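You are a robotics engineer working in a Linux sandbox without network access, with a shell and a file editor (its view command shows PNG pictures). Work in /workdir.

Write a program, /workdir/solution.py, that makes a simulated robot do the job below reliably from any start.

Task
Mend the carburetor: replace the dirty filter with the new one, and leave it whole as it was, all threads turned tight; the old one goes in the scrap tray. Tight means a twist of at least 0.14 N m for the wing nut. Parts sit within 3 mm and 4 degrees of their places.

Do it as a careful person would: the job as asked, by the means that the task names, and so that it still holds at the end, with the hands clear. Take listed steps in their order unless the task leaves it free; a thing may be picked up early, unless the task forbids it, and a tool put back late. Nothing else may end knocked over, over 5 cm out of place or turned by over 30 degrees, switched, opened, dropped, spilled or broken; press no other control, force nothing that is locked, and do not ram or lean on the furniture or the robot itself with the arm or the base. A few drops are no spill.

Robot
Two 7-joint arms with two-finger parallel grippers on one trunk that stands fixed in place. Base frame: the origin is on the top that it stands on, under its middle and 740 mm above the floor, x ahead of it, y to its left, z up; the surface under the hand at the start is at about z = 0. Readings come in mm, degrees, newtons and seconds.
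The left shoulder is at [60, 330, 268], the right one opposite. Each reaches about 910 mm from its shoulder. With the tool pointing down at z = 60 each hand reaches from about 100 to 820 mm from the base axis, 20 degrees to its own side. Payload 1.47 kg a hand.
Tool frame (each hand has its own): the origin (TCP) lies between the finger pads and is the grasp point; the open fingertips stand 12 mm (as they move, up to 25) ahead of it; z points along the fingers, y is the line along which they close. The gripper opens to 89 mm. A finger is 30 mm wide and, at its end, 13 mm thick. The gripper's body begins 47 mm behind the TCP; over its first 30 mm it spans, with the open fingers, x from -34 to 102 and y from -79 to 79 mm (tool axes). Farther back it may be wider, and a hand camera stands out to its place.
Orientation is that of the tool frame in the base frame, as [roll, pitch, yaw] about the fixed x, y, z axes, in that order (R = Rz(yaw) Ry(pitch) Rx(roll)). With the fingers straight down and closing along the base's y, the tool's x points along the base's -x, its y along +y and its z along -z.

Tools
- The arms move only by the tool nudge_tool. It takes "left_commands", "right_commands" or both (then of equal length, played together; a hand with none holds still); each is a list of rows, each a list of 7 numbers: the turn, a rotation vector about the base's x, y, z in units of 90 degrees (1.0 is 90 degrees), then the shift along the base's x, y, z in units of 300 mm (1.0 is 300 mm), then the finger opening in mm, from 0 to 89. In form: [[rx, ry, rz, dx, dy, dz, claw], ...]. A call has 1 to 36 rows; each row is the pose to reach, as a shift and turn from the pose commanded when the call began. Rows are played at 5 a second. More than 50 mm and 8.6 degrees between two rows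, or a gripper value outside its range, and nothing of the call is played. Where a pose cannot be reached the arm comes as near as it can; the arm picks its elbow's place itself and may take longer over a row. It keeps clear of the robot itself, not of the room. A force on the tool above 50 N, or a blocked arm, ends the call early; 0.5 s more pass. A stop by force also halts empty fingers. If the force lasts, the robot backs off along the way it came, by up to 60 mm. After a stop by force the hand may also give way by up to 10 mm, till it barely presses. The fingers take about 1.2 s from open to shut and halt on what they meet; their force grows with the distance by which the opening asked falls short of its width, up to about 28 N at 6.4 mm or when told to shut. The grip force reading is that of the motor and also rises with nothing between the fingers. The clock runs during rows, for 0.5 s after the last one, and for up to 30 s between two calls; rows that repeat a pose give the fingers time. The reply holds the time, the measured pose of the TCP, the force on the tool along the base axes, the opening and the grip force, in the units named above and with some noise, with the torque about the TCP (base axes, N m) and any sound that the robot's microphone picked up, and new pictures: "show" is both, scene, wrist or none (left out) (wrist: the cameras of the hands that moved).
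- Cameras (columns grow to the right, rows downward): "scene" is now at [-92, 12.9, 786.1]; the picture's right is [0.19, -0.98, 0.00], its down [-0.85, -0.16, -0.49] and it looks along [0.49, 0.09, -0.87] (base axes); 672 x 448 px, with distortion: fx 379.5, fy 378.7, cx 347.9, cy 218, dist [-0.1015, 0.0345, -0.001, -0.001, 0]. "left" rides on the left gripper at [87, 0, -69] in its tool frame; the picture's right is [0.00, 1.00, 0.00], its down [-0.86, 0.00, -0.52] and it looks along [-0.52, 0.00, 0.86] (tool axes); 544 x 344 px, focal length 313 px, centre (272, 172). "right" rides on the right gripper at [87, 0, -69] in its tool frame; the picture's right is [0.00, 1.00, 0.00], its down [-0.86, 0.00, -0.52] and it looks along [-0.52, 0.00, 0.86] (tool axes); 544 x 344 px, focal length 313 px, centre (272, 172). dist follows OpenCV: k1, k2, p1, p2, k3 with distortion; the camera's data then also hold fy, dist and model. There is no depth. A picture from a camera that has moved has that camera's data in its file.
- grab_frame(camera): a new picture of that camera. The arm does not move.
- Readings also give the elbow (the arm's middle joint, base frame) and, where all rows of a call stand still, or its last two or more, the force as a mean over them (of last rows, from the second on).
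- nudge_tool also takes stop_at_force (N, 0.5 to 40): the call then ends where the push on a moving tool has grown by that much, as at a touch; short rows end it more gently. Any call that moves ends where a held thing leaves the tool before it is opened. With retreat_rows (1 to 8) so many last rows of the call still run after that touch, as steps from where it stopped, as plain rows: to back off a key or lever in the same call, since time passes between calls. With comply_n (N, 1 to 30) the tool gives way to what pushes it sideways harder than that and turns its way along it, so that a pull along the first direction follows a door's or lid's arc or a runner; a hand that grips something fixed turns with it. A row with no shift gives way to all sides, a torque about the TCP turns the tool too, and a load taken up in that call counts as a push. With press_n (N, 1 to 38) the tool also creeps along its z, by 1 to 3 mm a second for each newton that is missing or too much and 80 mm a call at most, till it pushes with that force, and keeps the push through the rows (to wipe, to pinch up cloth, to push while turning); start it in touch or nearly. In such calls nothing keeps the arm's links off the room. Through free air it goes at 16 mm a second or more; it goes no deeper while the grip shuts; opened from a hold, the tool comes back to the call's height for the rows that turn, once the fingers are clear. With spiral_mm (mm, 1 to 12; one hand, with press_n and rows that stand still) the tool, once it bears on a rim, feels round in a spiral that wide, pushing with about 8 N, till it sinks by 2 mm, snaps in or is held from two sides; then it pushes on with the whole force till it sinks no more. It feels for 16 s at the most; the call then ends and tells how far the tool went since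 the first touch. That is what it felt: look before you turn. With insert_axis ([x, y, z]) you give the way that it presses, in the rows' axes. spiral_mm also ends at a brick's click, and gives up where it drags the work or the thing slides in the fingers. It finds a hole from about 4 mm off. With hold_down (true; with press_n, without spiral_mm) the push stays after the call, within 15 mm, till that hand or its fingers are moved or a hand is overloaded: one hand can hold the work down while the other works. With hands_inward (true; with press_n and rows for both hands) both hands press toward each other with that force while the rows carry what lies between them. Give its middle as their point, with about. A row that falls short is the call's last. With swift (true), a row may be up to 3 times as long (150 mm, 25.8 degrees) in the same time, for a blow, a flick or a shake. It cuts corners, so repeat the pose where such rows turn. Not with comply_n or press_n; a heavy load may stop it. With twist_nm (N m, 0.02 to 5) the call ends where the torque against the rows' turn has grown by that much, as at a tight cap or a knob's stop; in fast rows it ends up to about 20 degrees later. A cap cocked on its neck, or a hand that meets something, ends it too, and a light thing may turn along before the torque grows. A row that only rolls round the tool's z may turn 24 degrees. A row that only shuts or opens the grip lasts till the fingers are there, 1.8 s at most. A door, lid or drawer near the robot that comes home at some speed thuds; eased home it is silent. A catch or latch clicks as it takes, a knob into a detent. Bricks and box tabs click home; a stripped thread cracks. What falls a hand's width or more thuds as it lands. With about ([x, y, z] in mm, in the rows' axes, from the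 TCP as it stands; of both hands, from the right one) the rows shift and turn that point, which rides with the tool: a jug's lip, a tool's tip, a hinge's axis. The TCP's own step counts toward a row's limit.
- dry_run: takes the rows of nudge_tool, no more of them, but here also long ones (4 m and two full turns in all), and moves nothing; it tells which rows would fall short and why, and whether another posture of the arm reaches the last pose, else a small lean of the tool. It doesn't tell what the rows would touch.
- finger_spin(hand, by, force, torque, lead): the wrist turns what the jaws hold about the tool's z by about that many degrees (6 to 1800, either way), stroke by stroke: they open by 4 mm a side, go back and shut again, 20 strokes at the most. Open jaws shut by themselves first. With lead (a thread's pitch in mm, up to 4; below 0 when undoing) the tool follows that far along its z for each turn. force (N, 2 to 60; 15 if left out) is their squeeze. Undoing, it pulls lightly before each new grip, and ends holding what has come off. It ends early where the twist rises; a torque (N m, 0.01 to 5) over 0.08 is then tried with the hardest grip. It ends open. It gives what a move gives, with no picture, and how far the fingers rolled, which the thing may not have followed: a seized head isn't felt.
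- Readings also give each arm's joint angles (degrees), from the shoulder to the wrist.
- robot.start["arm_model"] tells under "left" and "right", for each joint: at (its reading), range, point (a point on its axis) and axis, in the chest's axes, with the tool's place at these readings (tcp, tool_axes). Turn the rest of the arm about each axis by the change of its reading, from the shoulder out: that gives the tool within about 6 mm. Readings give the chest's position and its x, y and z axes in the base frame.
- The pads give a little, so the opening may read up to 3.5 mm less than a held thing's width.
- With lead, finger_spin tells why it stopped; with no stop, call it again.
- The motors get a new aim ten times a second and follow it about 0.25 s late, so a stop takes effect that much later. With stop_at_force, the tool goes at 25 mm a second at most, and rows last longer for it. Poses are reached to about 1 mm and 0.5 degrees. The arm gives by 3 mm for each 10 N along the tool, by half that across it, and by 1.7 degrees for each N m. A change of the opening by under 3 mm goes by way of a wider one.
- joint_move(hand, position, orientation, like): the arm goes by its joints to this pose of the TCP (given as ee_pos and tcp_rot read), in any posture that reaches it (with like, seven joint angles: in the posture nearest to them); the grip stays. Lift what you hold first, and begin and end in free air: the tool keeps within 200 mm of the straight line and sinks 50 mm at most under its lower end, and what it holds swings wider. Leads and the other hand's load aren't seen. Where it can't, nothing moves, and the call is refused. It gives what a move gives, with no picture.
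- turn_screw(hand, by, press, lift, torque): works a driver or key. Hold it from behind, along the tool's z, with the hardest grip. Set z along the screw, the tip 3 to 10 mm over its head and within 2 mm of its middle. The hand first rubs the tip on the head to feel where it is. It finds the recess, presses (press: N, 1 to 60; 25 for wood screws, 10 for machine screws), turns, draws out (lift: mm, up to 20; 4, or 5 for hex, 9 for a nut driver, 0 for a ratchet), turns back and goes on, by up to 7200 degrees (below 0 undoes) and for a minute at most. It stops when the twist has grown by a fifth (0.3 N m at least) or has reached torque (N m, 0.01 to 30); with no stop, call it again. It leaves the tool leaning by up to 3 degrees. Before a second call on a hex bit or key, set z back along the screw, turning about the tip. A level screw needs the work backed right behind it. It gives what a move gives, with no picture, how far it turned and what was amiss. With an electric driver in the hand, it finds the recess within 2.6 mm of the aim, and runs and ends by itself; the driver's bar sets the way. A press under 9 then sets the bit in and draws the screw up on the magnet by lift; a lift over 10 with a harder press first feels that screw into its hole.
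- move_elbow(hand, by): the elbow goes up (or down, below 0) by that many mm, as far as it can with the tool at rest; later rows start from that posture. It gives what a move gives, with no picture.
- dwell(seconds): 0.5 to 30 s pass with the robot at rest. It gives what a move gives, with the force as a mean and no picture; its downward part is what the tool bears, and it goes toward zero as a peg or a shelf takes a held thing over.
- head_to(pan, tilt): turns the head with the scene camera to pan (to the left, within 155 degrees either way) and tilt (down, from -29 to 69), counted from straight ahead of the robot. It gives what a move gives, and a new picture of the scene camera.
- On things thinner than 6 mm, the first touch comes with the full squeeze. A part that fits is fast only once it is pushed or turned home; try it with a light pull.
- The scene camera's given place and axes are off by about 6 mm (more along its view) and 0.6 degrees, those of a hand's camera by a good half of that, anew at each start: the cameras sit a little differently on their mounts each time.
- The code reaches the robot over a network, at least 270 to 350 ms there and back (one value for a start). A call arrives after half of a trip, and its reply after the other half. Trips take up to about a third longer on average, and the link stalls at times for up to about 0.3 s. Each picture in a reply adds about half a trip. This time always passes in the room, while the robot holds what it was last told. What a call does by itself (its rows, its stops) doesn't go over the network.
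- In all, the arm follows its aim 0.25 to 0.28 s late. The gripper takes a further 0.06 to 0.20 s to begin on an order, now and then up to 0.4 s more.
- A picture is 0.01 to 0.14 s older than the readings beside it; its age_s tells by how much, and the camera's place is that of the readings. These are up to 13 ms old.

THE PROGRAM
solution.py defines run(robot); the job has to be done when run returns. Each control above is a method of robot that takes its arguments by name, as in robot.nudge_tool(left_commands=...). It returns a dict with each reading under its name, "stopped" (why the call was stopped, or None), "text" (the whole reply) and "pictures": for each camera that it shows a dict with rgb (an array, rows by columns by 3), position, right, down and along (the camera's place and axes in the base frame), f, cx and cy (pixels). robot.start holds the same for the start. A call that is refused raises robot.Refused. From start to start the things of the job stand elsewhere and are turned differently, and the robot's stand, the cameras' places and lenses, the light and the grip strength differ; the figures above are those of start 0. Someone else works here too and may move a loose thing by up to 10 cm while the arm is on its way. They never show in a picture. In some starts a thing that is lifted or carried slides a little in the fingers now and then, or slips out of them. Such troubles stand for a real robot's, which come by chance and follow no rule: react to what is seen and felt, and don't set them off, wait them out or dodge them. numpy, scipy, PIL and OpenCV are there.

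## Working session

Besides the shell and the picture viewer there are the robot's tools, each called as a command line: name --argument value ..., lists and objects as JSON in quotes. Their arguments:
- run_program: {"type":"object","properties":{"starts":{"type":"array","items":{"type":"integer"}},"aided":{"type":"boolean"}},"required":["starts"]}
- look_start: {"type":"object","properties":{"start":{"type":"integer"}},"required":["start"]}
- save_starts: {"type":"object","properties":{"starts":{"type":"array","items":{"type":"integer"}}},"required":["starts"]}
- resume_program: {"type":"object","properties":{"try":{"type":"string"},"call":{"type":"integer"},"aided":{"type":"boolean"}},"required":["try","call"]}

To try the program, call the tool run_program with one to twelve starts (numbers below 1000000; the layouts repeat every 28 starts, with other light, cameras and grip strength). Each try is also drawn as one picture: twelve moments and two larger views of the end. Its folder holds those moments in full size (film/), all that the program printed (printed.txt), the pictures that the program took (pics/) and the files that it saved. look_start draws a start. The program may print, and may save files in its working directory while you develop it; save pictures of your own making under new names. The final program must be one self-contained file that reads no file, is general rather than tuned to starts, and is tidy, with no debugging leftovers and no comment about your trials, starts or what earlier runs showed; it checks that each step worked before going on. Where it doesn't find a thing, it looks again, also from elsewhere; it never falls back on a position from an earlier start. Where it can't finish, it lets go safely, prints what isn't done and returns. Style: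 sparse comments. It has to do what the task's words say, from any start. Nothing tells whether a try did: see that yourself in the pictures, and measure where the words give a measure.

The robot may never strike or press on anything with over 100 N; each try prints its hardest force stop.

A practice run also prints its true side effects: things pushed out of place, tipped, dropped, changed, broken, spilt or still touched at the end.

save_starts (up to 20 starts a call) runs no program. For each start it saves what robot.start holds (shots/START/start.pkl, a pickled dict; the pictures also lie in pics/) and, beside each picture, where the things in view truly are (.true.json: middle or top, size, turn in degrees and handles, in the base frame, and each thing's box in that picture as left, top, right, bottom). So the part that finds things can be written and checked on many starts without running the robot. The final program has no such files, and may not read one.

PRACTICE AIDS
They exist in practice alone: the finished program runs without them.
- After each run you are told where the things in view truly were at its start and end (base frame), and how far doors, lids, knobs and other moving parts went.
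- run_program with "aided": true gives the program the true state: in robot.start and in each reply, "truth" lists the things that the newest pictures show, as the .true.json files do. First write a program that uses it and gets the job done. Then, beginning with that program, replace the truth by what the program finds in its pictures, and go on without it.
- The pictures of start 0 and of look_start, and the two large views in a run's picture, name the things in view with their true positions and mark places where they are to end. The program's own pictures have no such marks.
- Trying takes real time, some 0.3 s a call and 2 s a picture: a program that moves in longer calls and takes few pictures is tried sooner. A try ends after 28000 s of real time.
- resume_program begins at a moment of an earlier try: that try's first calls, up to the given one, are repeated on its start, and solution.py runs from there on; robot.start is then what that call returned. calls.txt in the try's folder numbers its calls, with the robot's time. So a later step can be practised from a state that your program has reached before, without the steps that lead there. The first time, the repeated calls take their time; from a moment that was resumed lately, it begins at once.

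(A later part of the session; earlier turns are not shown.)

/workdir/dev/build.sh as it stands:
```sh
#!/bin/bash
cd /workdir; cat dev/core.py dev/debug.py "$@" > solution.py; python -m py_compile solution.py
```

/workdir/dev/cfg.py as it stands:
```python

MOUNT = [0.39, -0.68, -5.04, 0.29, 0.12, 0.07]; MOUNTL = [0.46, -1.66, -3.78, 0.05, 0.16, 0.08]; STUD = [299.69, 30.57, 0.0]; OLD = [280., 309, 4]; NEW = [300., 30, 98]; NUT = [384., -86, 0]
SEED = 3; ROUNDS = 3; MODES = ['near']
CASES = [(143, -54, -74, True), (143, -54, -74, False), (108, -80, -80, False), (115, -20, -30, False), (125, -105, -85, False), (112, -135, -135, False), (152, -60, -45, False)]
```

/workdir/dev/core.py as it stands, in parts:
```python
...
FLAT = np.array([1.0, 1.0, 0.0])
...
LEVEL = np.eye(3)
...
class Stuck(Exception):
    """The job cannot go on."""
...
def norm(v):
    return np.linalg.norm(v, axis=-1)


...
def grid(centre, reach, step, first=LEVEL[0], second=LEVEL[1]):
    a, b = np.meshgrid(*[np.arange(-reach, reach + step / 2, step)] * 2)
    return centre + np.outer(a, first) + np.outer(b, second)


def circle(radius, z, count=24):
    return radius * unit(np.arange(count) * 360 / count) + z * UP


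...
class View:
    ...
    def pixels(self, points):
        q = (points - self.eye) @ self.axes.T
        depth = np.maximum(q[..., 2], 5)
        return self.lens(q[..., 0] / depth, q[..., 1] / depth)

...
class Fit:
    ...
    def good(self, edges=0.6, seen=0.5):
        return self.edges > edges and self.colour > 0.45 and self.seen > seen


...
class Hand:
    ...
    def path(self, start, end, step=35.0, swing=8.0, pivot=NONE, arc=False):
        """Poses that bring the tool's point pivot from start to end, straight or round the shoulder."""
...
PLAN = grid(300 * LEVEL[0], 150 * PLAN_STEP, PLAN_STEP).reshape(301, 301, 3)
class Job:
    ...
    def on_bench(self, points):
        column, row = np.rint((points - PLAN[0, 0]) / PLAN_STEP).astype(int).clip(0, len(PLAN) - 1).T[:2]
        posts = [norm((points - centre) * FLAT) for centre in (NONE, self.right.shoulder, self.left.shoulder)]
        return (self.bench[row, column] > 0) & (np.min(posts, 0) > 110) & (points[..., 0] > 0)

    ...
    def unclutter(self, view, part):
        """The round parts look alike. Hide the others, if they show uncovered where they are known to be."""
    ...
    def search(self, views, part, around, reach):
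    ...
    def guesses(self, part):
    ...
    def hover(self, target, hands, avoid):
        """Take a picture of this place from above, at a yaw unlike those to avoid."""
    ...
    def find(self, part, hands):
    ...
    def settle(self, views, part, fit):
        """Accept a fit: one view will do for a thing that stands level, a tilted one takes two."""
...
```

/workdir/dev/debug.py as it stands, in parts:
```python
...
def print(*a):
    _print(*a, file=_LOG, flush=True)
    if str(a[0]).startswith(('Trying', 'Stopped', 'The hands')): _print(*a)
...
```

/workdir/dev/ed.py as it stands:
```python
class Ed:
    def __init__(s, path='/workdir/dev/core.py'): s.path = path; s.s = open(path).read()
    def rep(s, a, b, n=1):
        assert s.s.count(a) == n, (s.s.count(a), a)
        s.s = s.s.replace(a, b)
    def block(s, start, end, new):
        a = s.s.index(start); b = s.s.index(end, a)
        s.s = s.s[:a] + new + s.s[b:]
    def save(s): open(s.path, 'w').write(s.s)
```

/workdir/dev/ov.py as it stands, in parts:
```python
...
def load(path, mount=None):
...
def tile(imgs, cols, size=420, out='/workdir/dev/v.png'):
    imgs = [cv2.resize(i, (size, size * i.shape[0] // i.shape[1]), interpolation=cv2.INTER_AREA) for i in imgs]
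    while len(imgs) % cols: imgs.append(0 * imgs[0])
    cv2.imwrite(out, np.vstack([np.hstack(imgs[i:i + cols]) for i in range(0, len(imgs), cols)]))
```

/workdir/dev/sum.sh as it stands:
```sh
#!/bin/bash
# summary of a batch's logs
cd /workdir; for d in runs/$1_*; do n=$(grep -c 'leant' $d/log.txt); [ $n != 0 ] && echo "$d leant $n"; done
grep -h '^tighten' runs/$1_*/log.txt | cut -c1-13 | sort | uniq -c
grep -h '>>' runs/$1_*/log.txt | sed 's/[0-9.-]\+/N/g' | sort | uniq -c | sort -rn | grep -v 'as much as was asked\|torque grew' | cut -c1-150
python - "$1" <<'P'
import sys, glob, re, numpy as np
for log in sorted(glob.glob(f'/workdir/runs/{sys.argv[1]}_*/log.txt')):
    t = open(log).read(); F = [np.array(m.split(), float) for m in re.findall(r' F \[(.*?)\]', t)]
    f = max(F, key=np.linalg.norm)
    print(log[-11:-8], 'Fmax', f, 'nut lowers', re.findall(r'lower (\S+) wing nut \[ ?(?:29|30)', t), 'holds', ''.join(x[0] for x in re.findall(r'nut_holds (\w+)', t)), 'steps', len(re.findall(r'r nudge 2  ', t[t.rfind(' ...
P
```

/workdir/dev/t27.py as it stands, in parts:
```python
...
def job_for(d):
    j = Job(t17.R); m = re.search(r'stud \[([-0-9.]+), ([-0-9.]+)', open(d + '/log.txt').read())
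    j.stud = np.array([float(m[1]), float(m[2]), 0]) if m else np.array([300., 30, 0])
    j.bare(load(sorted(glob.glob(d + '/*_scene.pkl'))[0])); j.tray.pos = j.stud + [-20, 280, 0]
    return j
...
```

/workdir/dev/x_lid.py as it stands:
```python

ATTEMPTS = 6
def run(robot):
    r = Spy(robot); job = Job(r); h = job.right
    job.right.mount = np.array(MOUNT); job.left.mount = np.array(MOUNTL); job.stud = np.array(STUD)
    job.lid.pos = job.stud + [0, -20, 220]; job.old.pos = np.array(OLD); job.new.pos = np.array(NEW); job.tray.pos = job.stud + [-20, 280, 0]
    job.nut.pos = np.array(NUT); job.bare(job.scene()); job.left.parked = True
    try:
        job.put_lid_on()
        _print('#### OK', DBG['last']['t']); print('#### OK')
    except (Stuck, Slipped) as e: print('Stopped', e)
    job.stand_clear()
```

View /workdir/runs/057_start100/film.png

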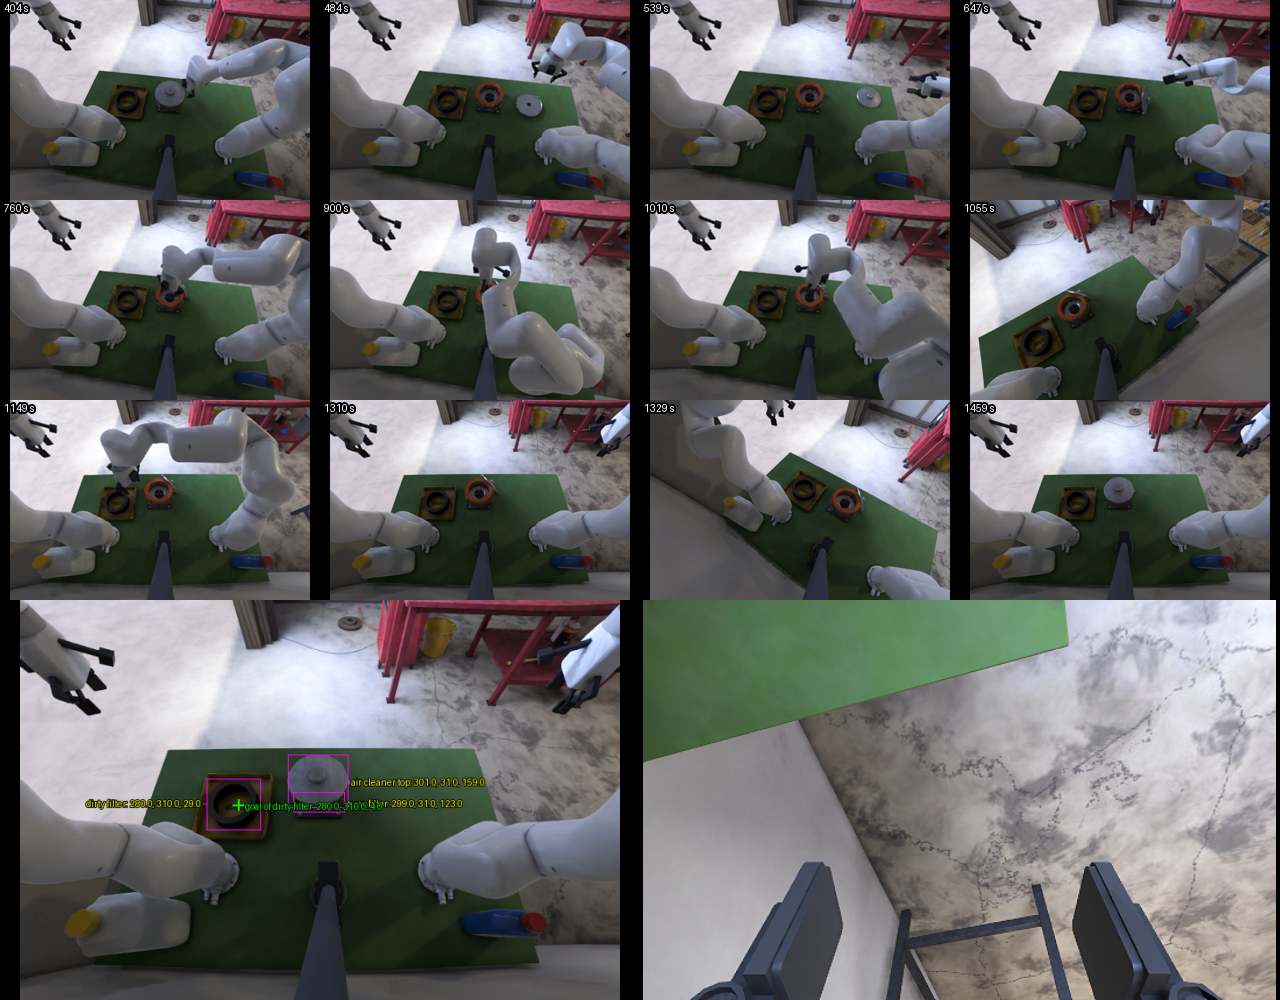

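```bash
cd /workdir; ls runs/057_start100/*.pkl | sed 's|.*/||' | tr '\n' ' '; python - <<'E'
import sys, glob; sys.path.insert(0,'dev')
from ov import *
fs = sorted(glob.glob('runs/057_start100/*_scene.pkl'))
ims=[]
for f in (fs[2], fs[3]):
    v=load(f); im=np.ascontiguousarray(v.picture['rgb'][...,::-1]); im=cv2.resize(im,None,fx=1.5,fy=1.5)
    for x in (0,200,400):
        for y in range(-700,801,100):
            a,b=v.pixels(np.array([x,y,0.])); cv2.circle(im,(int(a*1.5),int(b*1.5)),2,(0,0,255),-1)
            if abs(y)>=500: cv2.putText(im,f'{x},{y}',(int(a*1.5),int(b*1.5)),0,0.35,(0,255,255),1)
    ims.append(im)
for f in sorted(glob.glob('runs/057_start100/*_left.pkl'))[-2:]:
    v=load(f); im=np.ascontiguousarray(v.picture['rgb'][...,::-1]); ims.append(cv2.resize(im,(1008,672))); print(f, v.d['p'])
tile(ims,2,760)
E
```

```text
000_scene.pkl 001_right.pkl 002_right.pkl 003_scene.pkl 004_scene.pkl 005_scene.pkl 006_right.pkl 007_scene.pkl 008_right.pkl 009_right.pkl 010_right.pkl 011_right.pkl 012_right.pkl 013_right.pkl 014_right.pkl 015_right.pkl 016_right.pkl 017_right.pkl 018_right.pkl 019_right.pkl 020_right.pkl 021_left.pkl 022_left.pkl 023_left.pkl 024_scene.pkl 025_scene.pkl 026_scene.pkl 027_scene.pkl 028_right.pkl 029_right.pkl 030_right.pkl 031_right.pkl 032_right.pkl 033_right.pkl 034_right.pkl 035_right.pkl 036_right.pkl runs/057_start100/022_left.pkl [255.  609.  260.8]
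runs/057_start100/023_left.pkl [405.8 607.7 259.5]
```

View /workdir/dev/v.png

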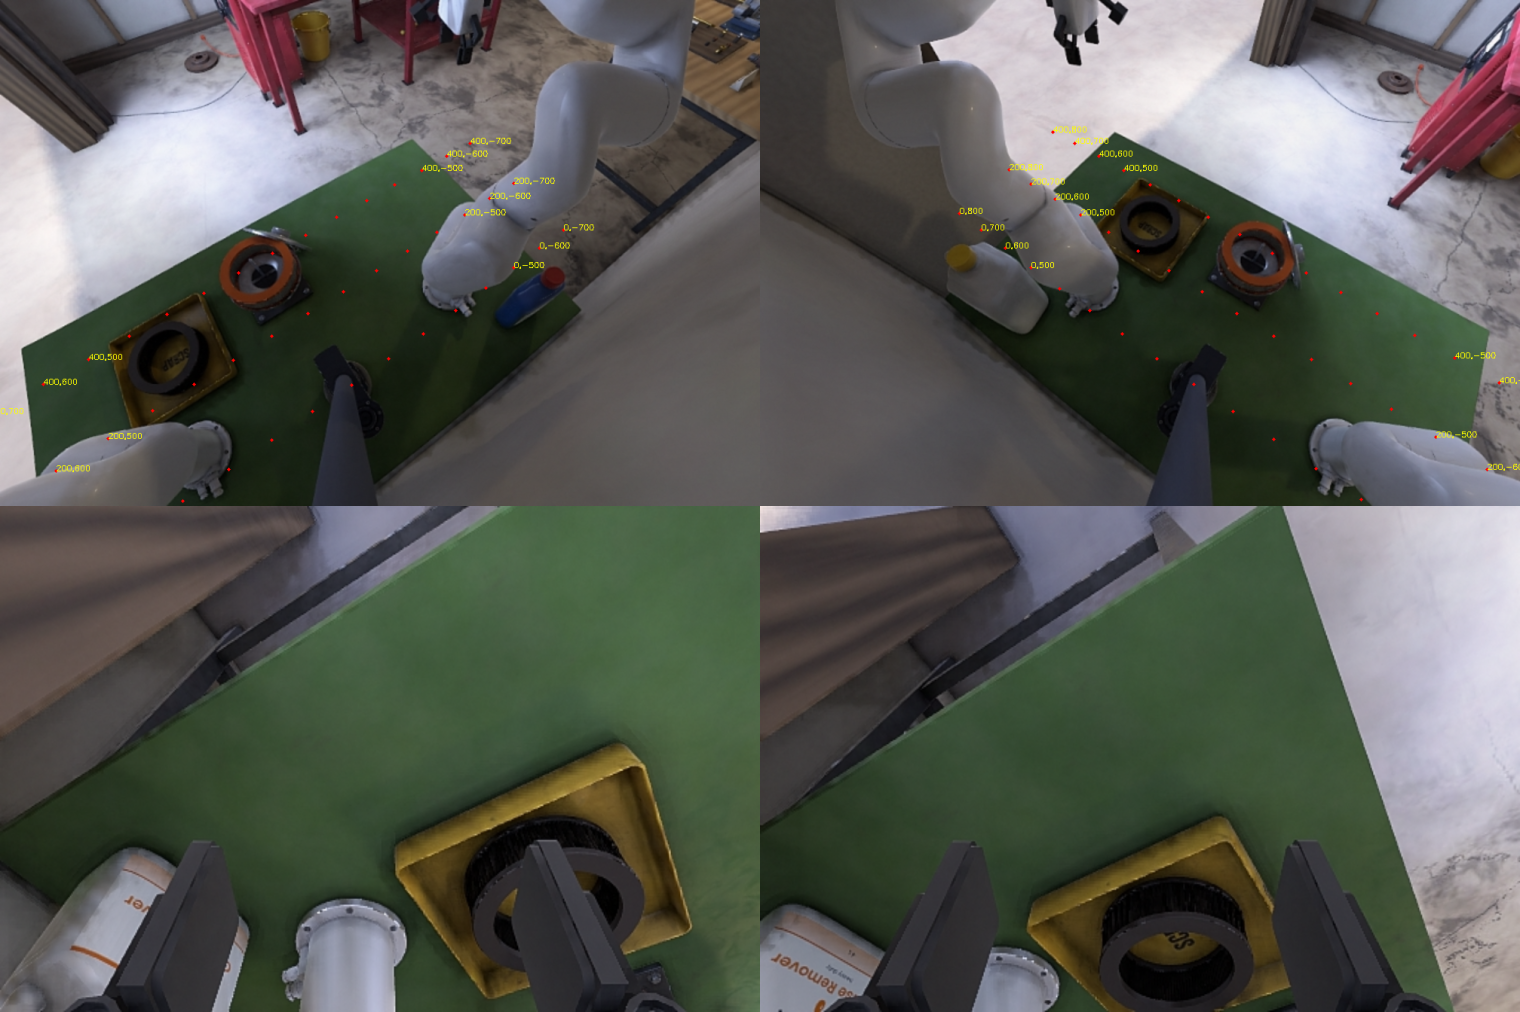

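```bash
cd /workdir; cat > /tmp/e.py <<'E'
import sys; sys.path.insert(0,'/workdir/dev')
from ed import Ed
e = Ed()
e.rep("""& (np.min(posts, 0) > 110) & (points[..., 0] > 0)""", """& (np.min(posts, 0) > 110) & (points[..., 0] > 100)""")
e.rep("""        places = grid(self.stud, 525, 150)
        yield from sorted(places[self.on_bench(places)], key=lambda place: norm(place - last))
""", """        places, side = grid(self.stud, 525, 150), 180 * LEVEL[1]        # furniture stands beside the bench
        places = places[self.on_bench(places + side) & self.on_bench(places - side)]
        for i in np.argsort(np.concatenate([norm(places - last * FLAT) + 150 * again for again in range(3)])):
            yield places[i % len(places)]
""")
e.block("    def find(self, part, hands):", "    def settle(", """    def find(self, part, hands):
        looked = {}
        for guess in self.guesses(part):
            part.pos, yaws, views = None, looked.setdefault(tuple(guess), []), []
            for _ in range(3):
                view = self.hover(guess, hands, yaws)
                if view is None:
                    break
                views.insert(0, self.unclutter(view, part))
                fit = next(iter(self.search(views, part, guess, 150)), None)
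                if not (fit and fit.good(0.4, 0.25)):
                    yaws.append(self.hand.yaw)
                    break
                if norm((fit.pos - guess) * FLAT) > 60:
                    views = []
                elif self.settle(views, part, fit):
                    return
                else:
                    yaws.append(self.hand.yaw)
                guess = fit.pos
        raise Stuck(f'the {part.name} is not to be found')

""")
e.save()
E
python /tmp/e.py; python - <<'E'
import sys, glob; sys.path.insert(0,'/workdir/dev')
from t27 import *
for d in sorted(glob.glob('/workdir/runs/045_*'))[:12:2]:
    j=job_for(d); P=PLAN[j.bench>0]
    places, side = grid(j.stud, 525, 150), 180 * LEVEL[1]
    places = places[j.on_bench(places + side) & j.on_bench(places - side)]
    print(d[-3:], j.stud, P.min(0), P.max(0), len(places), places.min(0), places.max(0))
E
bash dev/build.sh dev/cfg.py dev/x_lid.py
```

```text
148 [299.6  80.    0. ] [-200. -535.    0.] [530. 680.   0.] 18 [ 224.6 -295.     0. ] [524.6 455.    0. ]
150 [299.2  30.4   0. ] [-195. -565.    0.] [525. 635.   0.] 16 [ 224.2 -344.6    0. ] [524.2 405.4   0. ]
152 [299.7  29.8   0. ] [-190. -575.    0.] [525. 625.   0.] 14 [ 224.7 -345.2    0. ] [524.7 404.8   0. ]
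154 [300.   30.4   0. ] [-190. -560.    0.] [530. 635.   0.] 18 [ 225.  -344.6    0. ] [525.  405.4   0. ]
156 [299.9  29.7   0. ] [-195. -555.    0.] [520. 645.   0.] 12 [ 224.9 -345.3    0. ] [374.9 404.7   0. ]
158 [299.7  79.8   0. ] [-190. -515.    0.] [530. 680.   0.] 18 [ 224.7 -295.2    0. ] [524.7 454.8   0. ]
```

resume_program --try "056_start100" --call 440 --aided true

```text
start 100: the program ran to its end; ended at 1228 s after 46 calls; force stops 0; side effects: none; picture: runs/058_start100/film.png
truly, at the start (base frame, mm): new filter middle [368.0, -196.0, 25.0], turned -109.0 degrees; air cleaner top middle [300.0, 30.0, 159.0], turned 90.0 degrees; wing nut middle [300.0, 30.0, 184.0], turned 90.0 degrees; dirty filter middle [300.0, 30.0, 123.0], turned 90.0 degrees; air scrap top [280.0, 310.0, 4.0], turned 90.0 degrees
truly, at the end (base frame, mm): new filter middle [300.0, 30.0, 123.0], turned -111.0 degrees; air cleaner top middle [301.0, 30.0, 159.0], turned -54.0 degrees; dirty filter middle [280.0, 310.0, 29.0], turned -2.0 degrees; air scrap top [280.0, 310.0, 4.0], turned 90.0 degrees
#### OK 1219.8
```

```bash
cd /workdir; cat > /tmp/e.py <<'E'
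import sys; sys.path.insert(0,'/workdir/dev')
from ed import Ed
e = Ed()
e.rep("""        places, side = grid(self.stud, 525, 150), 180 * LEVEL[1]        # furniture stands beside the bench
        places = places[self.on_bench(places + side) & self.on_bench(places - side)]
""", """        across = PLAN[self.bench > 0][:, 1]
        across = np.linspace(across.min() + 180, across.max() - 180, 7)     # furniture may stand beside the bench
        places = np.array([(self.stud[0] + x, y, 0) for x in (-90, 40, 170) for y in across])
""")
e.save()
E
python /tmp/e.py; cp dev/core.py dev/core_v9.py; bash dev/build.sh; awk 'length>120{print FILENAME": "FNR}' dev/core.py
```

```text
(no output)
```

run_program --starts '[160,161,162,163,164,165,166,167,168,169,170,171]' --aided true

```text
start 160: the program ran to its end; ended at 631 s after 284 calls; force stops 0; side effects: none; picture: runs/059_start160/film.png
truly, at the start (base frame, mm): new filter middle [209.0, -193.0, 25.0], turned -90.0 degrees; air cleaner top middle [300.0, 30.0, 159.0], turned 90.0 degrees; wing nut middle [300.0, 30.0, 184.0], turned 90.0 degrees; dirty filter middle [300.0, 30.0, 123.0], turned 90.0 degrees; air scrap top [280.0, 310.0, 4.0], turned 90.0 degrees; scrap tray middle [280.0, 310.0, 18.0], turned 90.0 degrees
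truly, at the end (base frame, mm): new filter middle [301.0, 29.0, 123.0], turned -91.0 degrees; air cleaner top middle [301.0, 30.0, 158.0], turned 89.0 degrees; wing nut middle [300.0, 30.0, 183.0], turned -135.0 degrees; dirty filter middle [279.0, 314.0, 29.0], turned -54.0 degrees; air scrap top [280.0, 310.0, 4.0], turned 90.0 degrees

start 161: the program ran to its end; ended at 603 s after 270 calls; force stops 0; side effects: none; picture: runs/059_start161/film.png
truly, at the start (base frame, mm): new filter middle [296.0, -294.0, 25.0], turned -161.0 degrees; air cleaner top middle [300.0, 30.0, 159.0], turned 90.0 degrees; wing nut middle [300.0, 30.0, 184.0], turned 90.0 degrees; dirty filter middle [300.0, 30.0, 123.0], turned 90.0 degrees; air scrap top [280.0, 310.0, 4.0], turned 90.0 degrees
truly, at the end (base frame, mm): new filter middle [300.0, 31.0, 123.0], turned -161.0 degrees; air cleaner top middle [300.0, 31.0, 158.0], turned 89.0 degrees; wing nut middle [300.0, 30.0, 183.0], turned 48.0 degrees; dirty filter middle [280.0, 308.0, 29.0], turned -3.0 degrees; air scrap top [280.0, 310.0, 4.0], turned 90.0 degrees
Trying again: the wing nut slipped out.

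start 162: the program ran to its end; ended at 617 s after 273 calls; force stops 0; side effects: none; picture: runs/059_start162/film.png
truly, at the start (base frame, mm): new filter middle [167.0, -151.0, 25.0], turned 141.0 degrees; air cleaner top middle [300.0, 130.0, 159.0], turned 90.0 degrees; wing nut middle [300.0, 130.0, 184.0], turned 90.0 degrees; dirty filter middle [300.0, 130.0, 123.0], turned 90.0 degrees; air scrap top [280.0, 410.0, 4.0], turned 90.0 degrees; scrap tray middle [280.0, 410.0, 18.0], turned 90.0 degrees
truly, at the end (base frame, mm): new filter middle [301.0, 130.0, 123.0], turned 140.0 degrees; air cleaner top middle [301.0, 130.0, 158.0], turned 90.0 degrees; wing nut middle [300.0, 130.0, 183.0], turned 58.0 degrees; dirty filter middle [280.0, 411.0, 29.0], turned 99.0 degrees; air scrap top [280.0, 410.0, 4.0], turned 90.0 degrees; scrap tray middle [280.0, 410.0, 18.0], turned 90.0 degrees

start 163: the program ran to its end; ended at 814 s after 371 calls; force stops 0; side effects: none; picture: runs/059_start163/film.png
truly, at the start (base frame, mm): new filter middle [326.0, -239.0, 25.0], turned -39.0 degrees; air cleaner top middle [300.0, 30.0, 159.0], turned 90.0 degrees; wing nut middle [300.0, 30.0, 184.0], turned 90.0 degrees; dirty filter middle [300.0, 30.0, 123.0], turned 90.0 degrees; air scrap top [280.0, 310.0, 4.0], turned 90.0 degrees
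truly, at the end (base frame, mm): new filter middle [301.0, 31.0, 123.0], turned -38.0 degrees; air cleaner top middle [300.0, 31.0, 158.0], turned 89.0 degrees; wing nut middle [300.0, 30.0, 183.0], turned 51.0 degrees; dirty filter middle [280.0, 310.0, 29.0], turned -77.0 degrees; air scrap top [280.0, 310.0, 4.0], turned 90.0 degrees
Trying again: the wing nut slipped out.
Trying again: the wing nut slipped out.
Trying again: the wing nut slipped out.

start 164: the program ran to its end; ended at 596 s after 279 calls; force stops 0; side effects: none; picture: runs/059_start164/film.png
truly, at the start (base frame, mm): new filter middle [310.0, -204.0, 25.0], turned 29.0 degrees; air cleaner top middle [300.0, 30.0, 159.0], turned 90.0 degrees; wing nut middle [300.0, 30.0, 184.0], turned 90.0 degrees; dirty filter middle [300.0, 30.0, 123.0], turned 90.0 degrees; air scrap top [280.0, 310.0, 4.0], turned 90.0 degrees; scrap tray middle [280.0, 310.0, 18.0], turned 90.0 degrees
truly, at the end (base frame, mm): new filter middle [300.0, 30.0, 123.0], turned 25.0 degrees; air cleaner top middle [301.0, 31.0, 158.0], turned 89.0 degrees; wing nut middle [300.0, 30.0, 183.0], turned -127.0 degrees; dirty filter middle [280.0, 308.0, 29.0], turned -174.0 degrees; air scrap top [280.0, 310.0, 4.0], turned 90.0 degrees

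start 165: the program ran to its end; ended at 665 s after 292 calls; force stops 0; side effects: none; picture: runs/059_start165/film.png
truly, at the start (base frame, mm): new filter middle [370.0, -288.0, 25.0], turned -95.0 degrees; air cleaner top middle [300.0, 30.0, 159.0], turned 90.0 degrees; wing nut middle [300.0, 30.0, 184.0], turned 90.0 degrees; dirty filter middle [300.0, 30.0, 123.0], turned 90.0 degrees; air scrap top [280.0, 310.0, 4.0], turned 90.0 degrees; scrap tray middle [280.0, 310.0, 18.0], turned 90.0 degrees
truly, at the end (base frame, mm): new filter middle [300.0, 30.0, 123.0], turned -97.0 degrees; air cleaner top middle [301.0, 31.0, 158.0], turned 75.0 degrees; wing nut middle [300.0, 30.0, 183.0], turned -134.0 degrees; dirty filter middle [280.0, 309.0, 29.0], turned -4.0 degrees; air scrap top [280.0, 310.0, 4.0], turned 90.0 degrees
Trying again: the dirty filter slipped out.

start 166: the program ran to its end; ended at 626 s after 297 calls; force stops 0; side effects: none; picture: runs/059_start166/film.png
truly, at the start (base frame, mm): new filter middle [133.0, -163.0, 25.0], turned -102.0 degrees; air cleaner top middle [300.0, 30.0, 159.0], turned 90.0 degrees; wing nut middle [300.0, 30.0, 184.0], turned 90.0 degrees; dirty filter middle [300.0, 30.0, 123.0], turned 90.0 degrees; air scrap top [280.0, 310.0, 4.0], turned 90.0 degrees; scrap tray middle [280.0, 310.0, 18.0], turned 90.0 degrees
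truly, at the end (base frame, mm): new filter middle [301.0, 30.0, 123.0], turned -107.0 degrees; air cleaner top middle [300.0, 31.0, 158.0], turned 85.0 degrees; wing nut middle [300.0, 30.0, 183.0], turned -131.0 degrees; dirty filter middle [280.0, 310.0, 29.0], turned -9.0 degrees; air scrap top [280.0, 310.0, 4.0], turned 90.0 degrees
Trying again: the lid slipped out.

start 167: the program ran to its end; ended at 632 s after 285 calls; force stops 0; side effects: none; picture: runs/059_start167/film.png
truly, at the start (base frame, mm): new filter middle [392.0, -186.0, 25.0], turned -178.0 degrees; air cleaner top middle [300.0, 80.0, 159.0], turned 90.0 degrees; wing nut middle [300.0, 80.0, 184.0], turned 90.0 degrees; dirty filter middle [300.0, 80.0, 123.0], turned 90.0 degrees; air scrap top [280.0, 360.0, 4.0], turned 90.0 degrees; scrap tray middle [280.0, 360.0, 18.0], turned 90.0 degrees
truly, at the end (base frame, mm): new filter middle [301.0, 80.0, 123.0], turned -179.0 degrees; air cleaner top middle [301.0, 80.0, 158.0], turned 90.0 degrees; wing nut middle [300.0, 80.0, 183.0], turned -129.0 degrees; dirty filter middle [279.0, 359.0, 29.0], turned -17.0 degrees; air scrap top [280.0, 360.0, 4.0], turned 90.0 degrees; scrap tray middle [280.0, 360.0, 18.0], turned 90.0 degrees

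start 168: the program ran to its end; ended at 622 s after 281 calls; force stops 0; side effects: none; picture: runs/059_start168/film.png
truly, at the start (base frame, mm): new filter middle [353.0, -87.0, 25.0], turned -36.0 degrees; air cleaner top middle [300.0, 80.0, 159.0], turned 90.0 degrees; wing nut middle [300.0, 80.0, 184.0], turned 90.0 degrees; dirty filter middle [300.0, 80.0, 123.0], turned 90.0 degrees; air scrap top [280.0, 360.0, 4.0], turned 90.0 degrees; scrap tray middle [280.0, 360.0, 18.0], turned 90.0 degrees
truly, at the end (base frame, mm): new filter middle [301.0, 80.0, 123.0], turned -37.0 degrees; air cleaner top middle [301.0, 79.0, 158.0], turned 89.0 degrees; wing nut middle [300.0, 80.0, 183.0], turned -128.0 degrees; dirty filter middle [279.0, 359.0, 29.0], turned 69.0 degrees; air scrap top [280.0, 360.0, 4.0], turned 90.0 degrees; scrap tray middle [280.0, 360.0, 18.0], turned 90.0 degrees

start 169: the program ran to its end; ended at 598 s after 282 calls; force stops 0; side effects: none; picture: runs/059_start169/film.png
truly, at the start (base frame, mm): new filter middle [249.0, -228.0, 25.0], turned -10.0 degrees; air cleaner top middle [300.0, 30.0, 159.0], turned 90.0 degrees; wing nut middle [300.0, 30.0, 184.0], turned 90.0 degrees; dirty filter middle [300.0, 30.0, 123.0], turned 90.0 degrees; air scrap top [280.0, 310.0, 4.0], turned 90.0 degrees
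truly, at the end (base frame, mm): new filter middle [301.0, 30.0, 123.0], turned -11.0 degrees; air cleaner top middle [301.0, 31.0, 158.0], turned 89.0 degrees; wing nut middle [300.0, 30.0, 183.0], turned -131.0 degrees; dirty filter middle [280.0, 308.0, 29.0], turned 91.0 degrees; air scrap top [280.0, 310.0, 4.0], turned 90.0 degrees

start 170: the program ran to its end; ended at 638 s after 285 calls; force stops 0; side effects: none; picture: runs/059_start170/film.png
truly, at the start (base frame, mm): new filter middle [201.0, -141.0, 25.0], turned 35.0 degrees; air cleaner top middle [300.0, 130.0, 159.0], turned 90.0 degrees; wing nut middle [300.0, 130.0, 184.0], turned 90.0 degrees; dirty filter middle [300.0, 130.0, 123.0], turned 90.0 degrees; air scrap top [280.0, 410.0, 4.0], turned 90.0 degrees; scrap tray middle [280.0, 410.0, 18.0], turned 90.0 degrees
truly, at the end (base frame, mm): new filter middle [300.0, 129.0, 123.0], turned 33.0 degrees; air cleaner top middle [300.0, 130.0, 158.0], turned 89.0 degrees; wing nut middle [300.0, 130.0, 183.0], turned -129.0 degrees; dirty filter middle [280.0, 408.0, 29.0], turned 98.0 degrees; air scrap top [280.0, 410.0, 4.0], turned 90.0 degrees; scrap tray middle [280.0, 410.0, 18.0], turned 90.0 degrees

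start 171: the program ran to its end; ended at 604 s after 280 calls; force stops 0; side effects: none; picture: runs/059_start171/film.png
truly, at the start (base frame, mm): new filter middle [292.0, -227.0, 25.0], turned -101.0 degrees; air cleaner top middle [300.0, 30.0, 159.0], turned 90.0 degrees; wing nut middle [300.0, 30.0, 184.0], turned 90.0 degrees; dirty filter middle [300.0, 30.0, 123.0], turned 90.0 degrees; air scrap top [280.0, 310.0, 4.0], turned 90.0 degrees
truly, at the end (base frame, mm): new filter middle [300.0, 29.0, 123.0], turned -104.0 degrees; air cleaner top middle [301.0, 30.0, 158.0], turned 90.0 degrees; wing nut middle [300.0, 30.0, 183.0], turned -130.0 degrees; dirty filter middle [280.0, 308.0, 29.0], turned -1.0 degrees; air scrap top [280.0, 310.0, 4.0], turned 90.0 degrees
```

```bash
cd /workdir; bash dev/sum.sh 059; grep -v '^  \. \|pred\|  pic' runs/059_start163/log.txt | grep -A4 'Trying' | cut -c1-200 | head -30; grep -h ELBOW runs/059*/log.txt
```

```text
     12 tighten True 
      3      >> stopped in row N (right hand): the held thing left the tool; the commanded pose is now the measured one
      2      >> heard: thud
160 Fmax [-5.6 -4.2  3.3] nut lowers ['-0.9'] holds TTTFT steps 15 stops 1
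161 Fmax [0.1 8.6 0.7] nut lowers ['-1.2'] holds TTFT steps 15 stops 1
162 Fmax [ 0.4  7.8 -0.7] nut lowers ['-0.9'] holds TTFT steps 13 stops 1
163 Fmax [ 2.3  6.3 -1.1] nut lowers ['-1.7'] holds TTTFT steps 14 stops 1
164 Fmax [-5.7 -3.9  4.3] nut lowers ['-0.4'] holds TTTFT steps 13 stops 1
165 Fmax [-3.7 -9.1  7.1] nut lowers ['-0.9'] holds TTTFT steps 15 stops 1
166 Fmax [-0.2 -9.3  3.6] nut lowers ['-2.7', '-0.2'] holds TTTFT steps 16 stops 1
167 Fmax [ 1.4 -6.1  3.1] nut lowers ['-1.1'] holds TTTFT steps 15 stops 1
168 Fmax [-3.  -6.5  3.1] nut lowers ['-0.5'] holds TTTFT steps 14 stops 1
169 Fmax [ 3.3  5.1 -0.4] nut lowers ['-0.9'] holds TTTFT steps 14 stops 1
170 Fmax [ 2.2  7.2 -0.4] nut lowers ['-1.2'] holds TTTFT steps 16 stops 1
171 Fmax [-7.4 -5.1  2.8] nut lowers ['-0.0'] holds TTTFT steps 14 stops 1
Trying again: the wing nut slipped out.
recover  wing nut [ 433.5 -119.8  189.7] yaw -93 tilt 0.9 e0.85 c1.00 s1.00 TRUE [479.0, -114.0, 7.0] yaw -68.0 tilt 90 err [-45.6  -5.9 192.2]
  search wing nut [ 488.  -110.3    7.3] t90 e0.90 c1.00 s1.00 sc0.19 | [ 488.  -110.3    7.3] t90 e0.90 c1.00 s1.00 sc0.19 | [ 487.  -112.4   11.3] t120 e0.64 c1.00 s1.00 sc0.15 5.4s
settle False wing nut None yaw -93 tilt 0.9 e0.90 c1.00 s1.00 TRUE [479.0, -114.0, 7.0] yaw -68.0 tilt 90 err [-479.  114.   -7.]
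  search wing nut [ 488.  -111.     7.3] t90 e0.83 c0.99 s1.00 sc0.20 | [ 488.3 -110.5   11.3] t120 e0.70 c1.00 s1.00 sc0.16 | [ 488.3 -110.5   11.3] t120 e0.70 c1.00 s1.00 sc0.16 4.6s
--
Trying again: the wing nut slipped out.
recover  wing nut [ 409.4 -349.4  234.8] yaw -1 tilt 0.4 e0.82 c1.00 s1.00 TRUE [458.0, -200.0, 6.0] yaw -39.0 tilt 120 err [ -48.6 -149.4  238.3]
  search wing nut [ 452.5 -207.1   11.3] t120 e0.82 c1.00 s1.00 sc0.24 | [ 452.6 -207.1   11.3] t120 e0.81 c1.00 s1.00 sc0.24 | [ 452.6 -207.1   11.3] t120 e0.81 c1.00 s1.00 sc0.24 1.8s
  search wing nut [ 452.7 -206.6   11.3] t120 e0.89 c1.00 s1.00 sc0.24 | [ 452.8 -206.6   11.3] t120 e0.89 c1.00 s1.00 sc0.24 | [ 452.7 -206.7   11.3] t120 e0.89 c1.00 s1.00 sc0.24 1.8s
settle False wing nut None yaw -1 tilt 0.4 e0.88 c1.00 s1.00 TRUE [458.0, -200.0, 6.0] yaw -39.0 tilt 120 err [-458.  200.   -6.]
--
Trying again: the wing nut slipped out.
recover  wing nut [ 410.7 -349.3  229.4] yaw 31 tilt 0.3 e0.94 c1.00 s1.00 TRUE [377.0, -355.0, 6.0] yaw 115.0 tilt 120 err [ 33.7   5.6 232.9]
  search wing nut [ 385.4 -351.9   11.3] t120 e0.78 c0.98 s1.00 sc0.20 | [ 387.3 -351.     5.7] t51 e0.71 c0.96 s1.00 sc0.15 | [ 387.3 -350.9    5.7] t51 e0.71 c0.96 s1.00 sc0.15 1.9s
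settle False wing nut None yaw 31 tilt 0.3 e0.82 c0.98 s1.00 TRUE [377.0, -355.0, 6.0] yaw 115.0 tilt 120 err [-377.  355.   -6.]
  search wing nut [ 385.4 -352.4   11.3] t120 e0.82 c0.99 s1.00 sc0.20 | [ 388.  -350.1    7.3] t90 e0.64 c0.97 s1.00 sc0.14 | [ 388.  -350.1    7.3] t90 e0.64 c0.97 s1.00 sc0.14 3.5s
```

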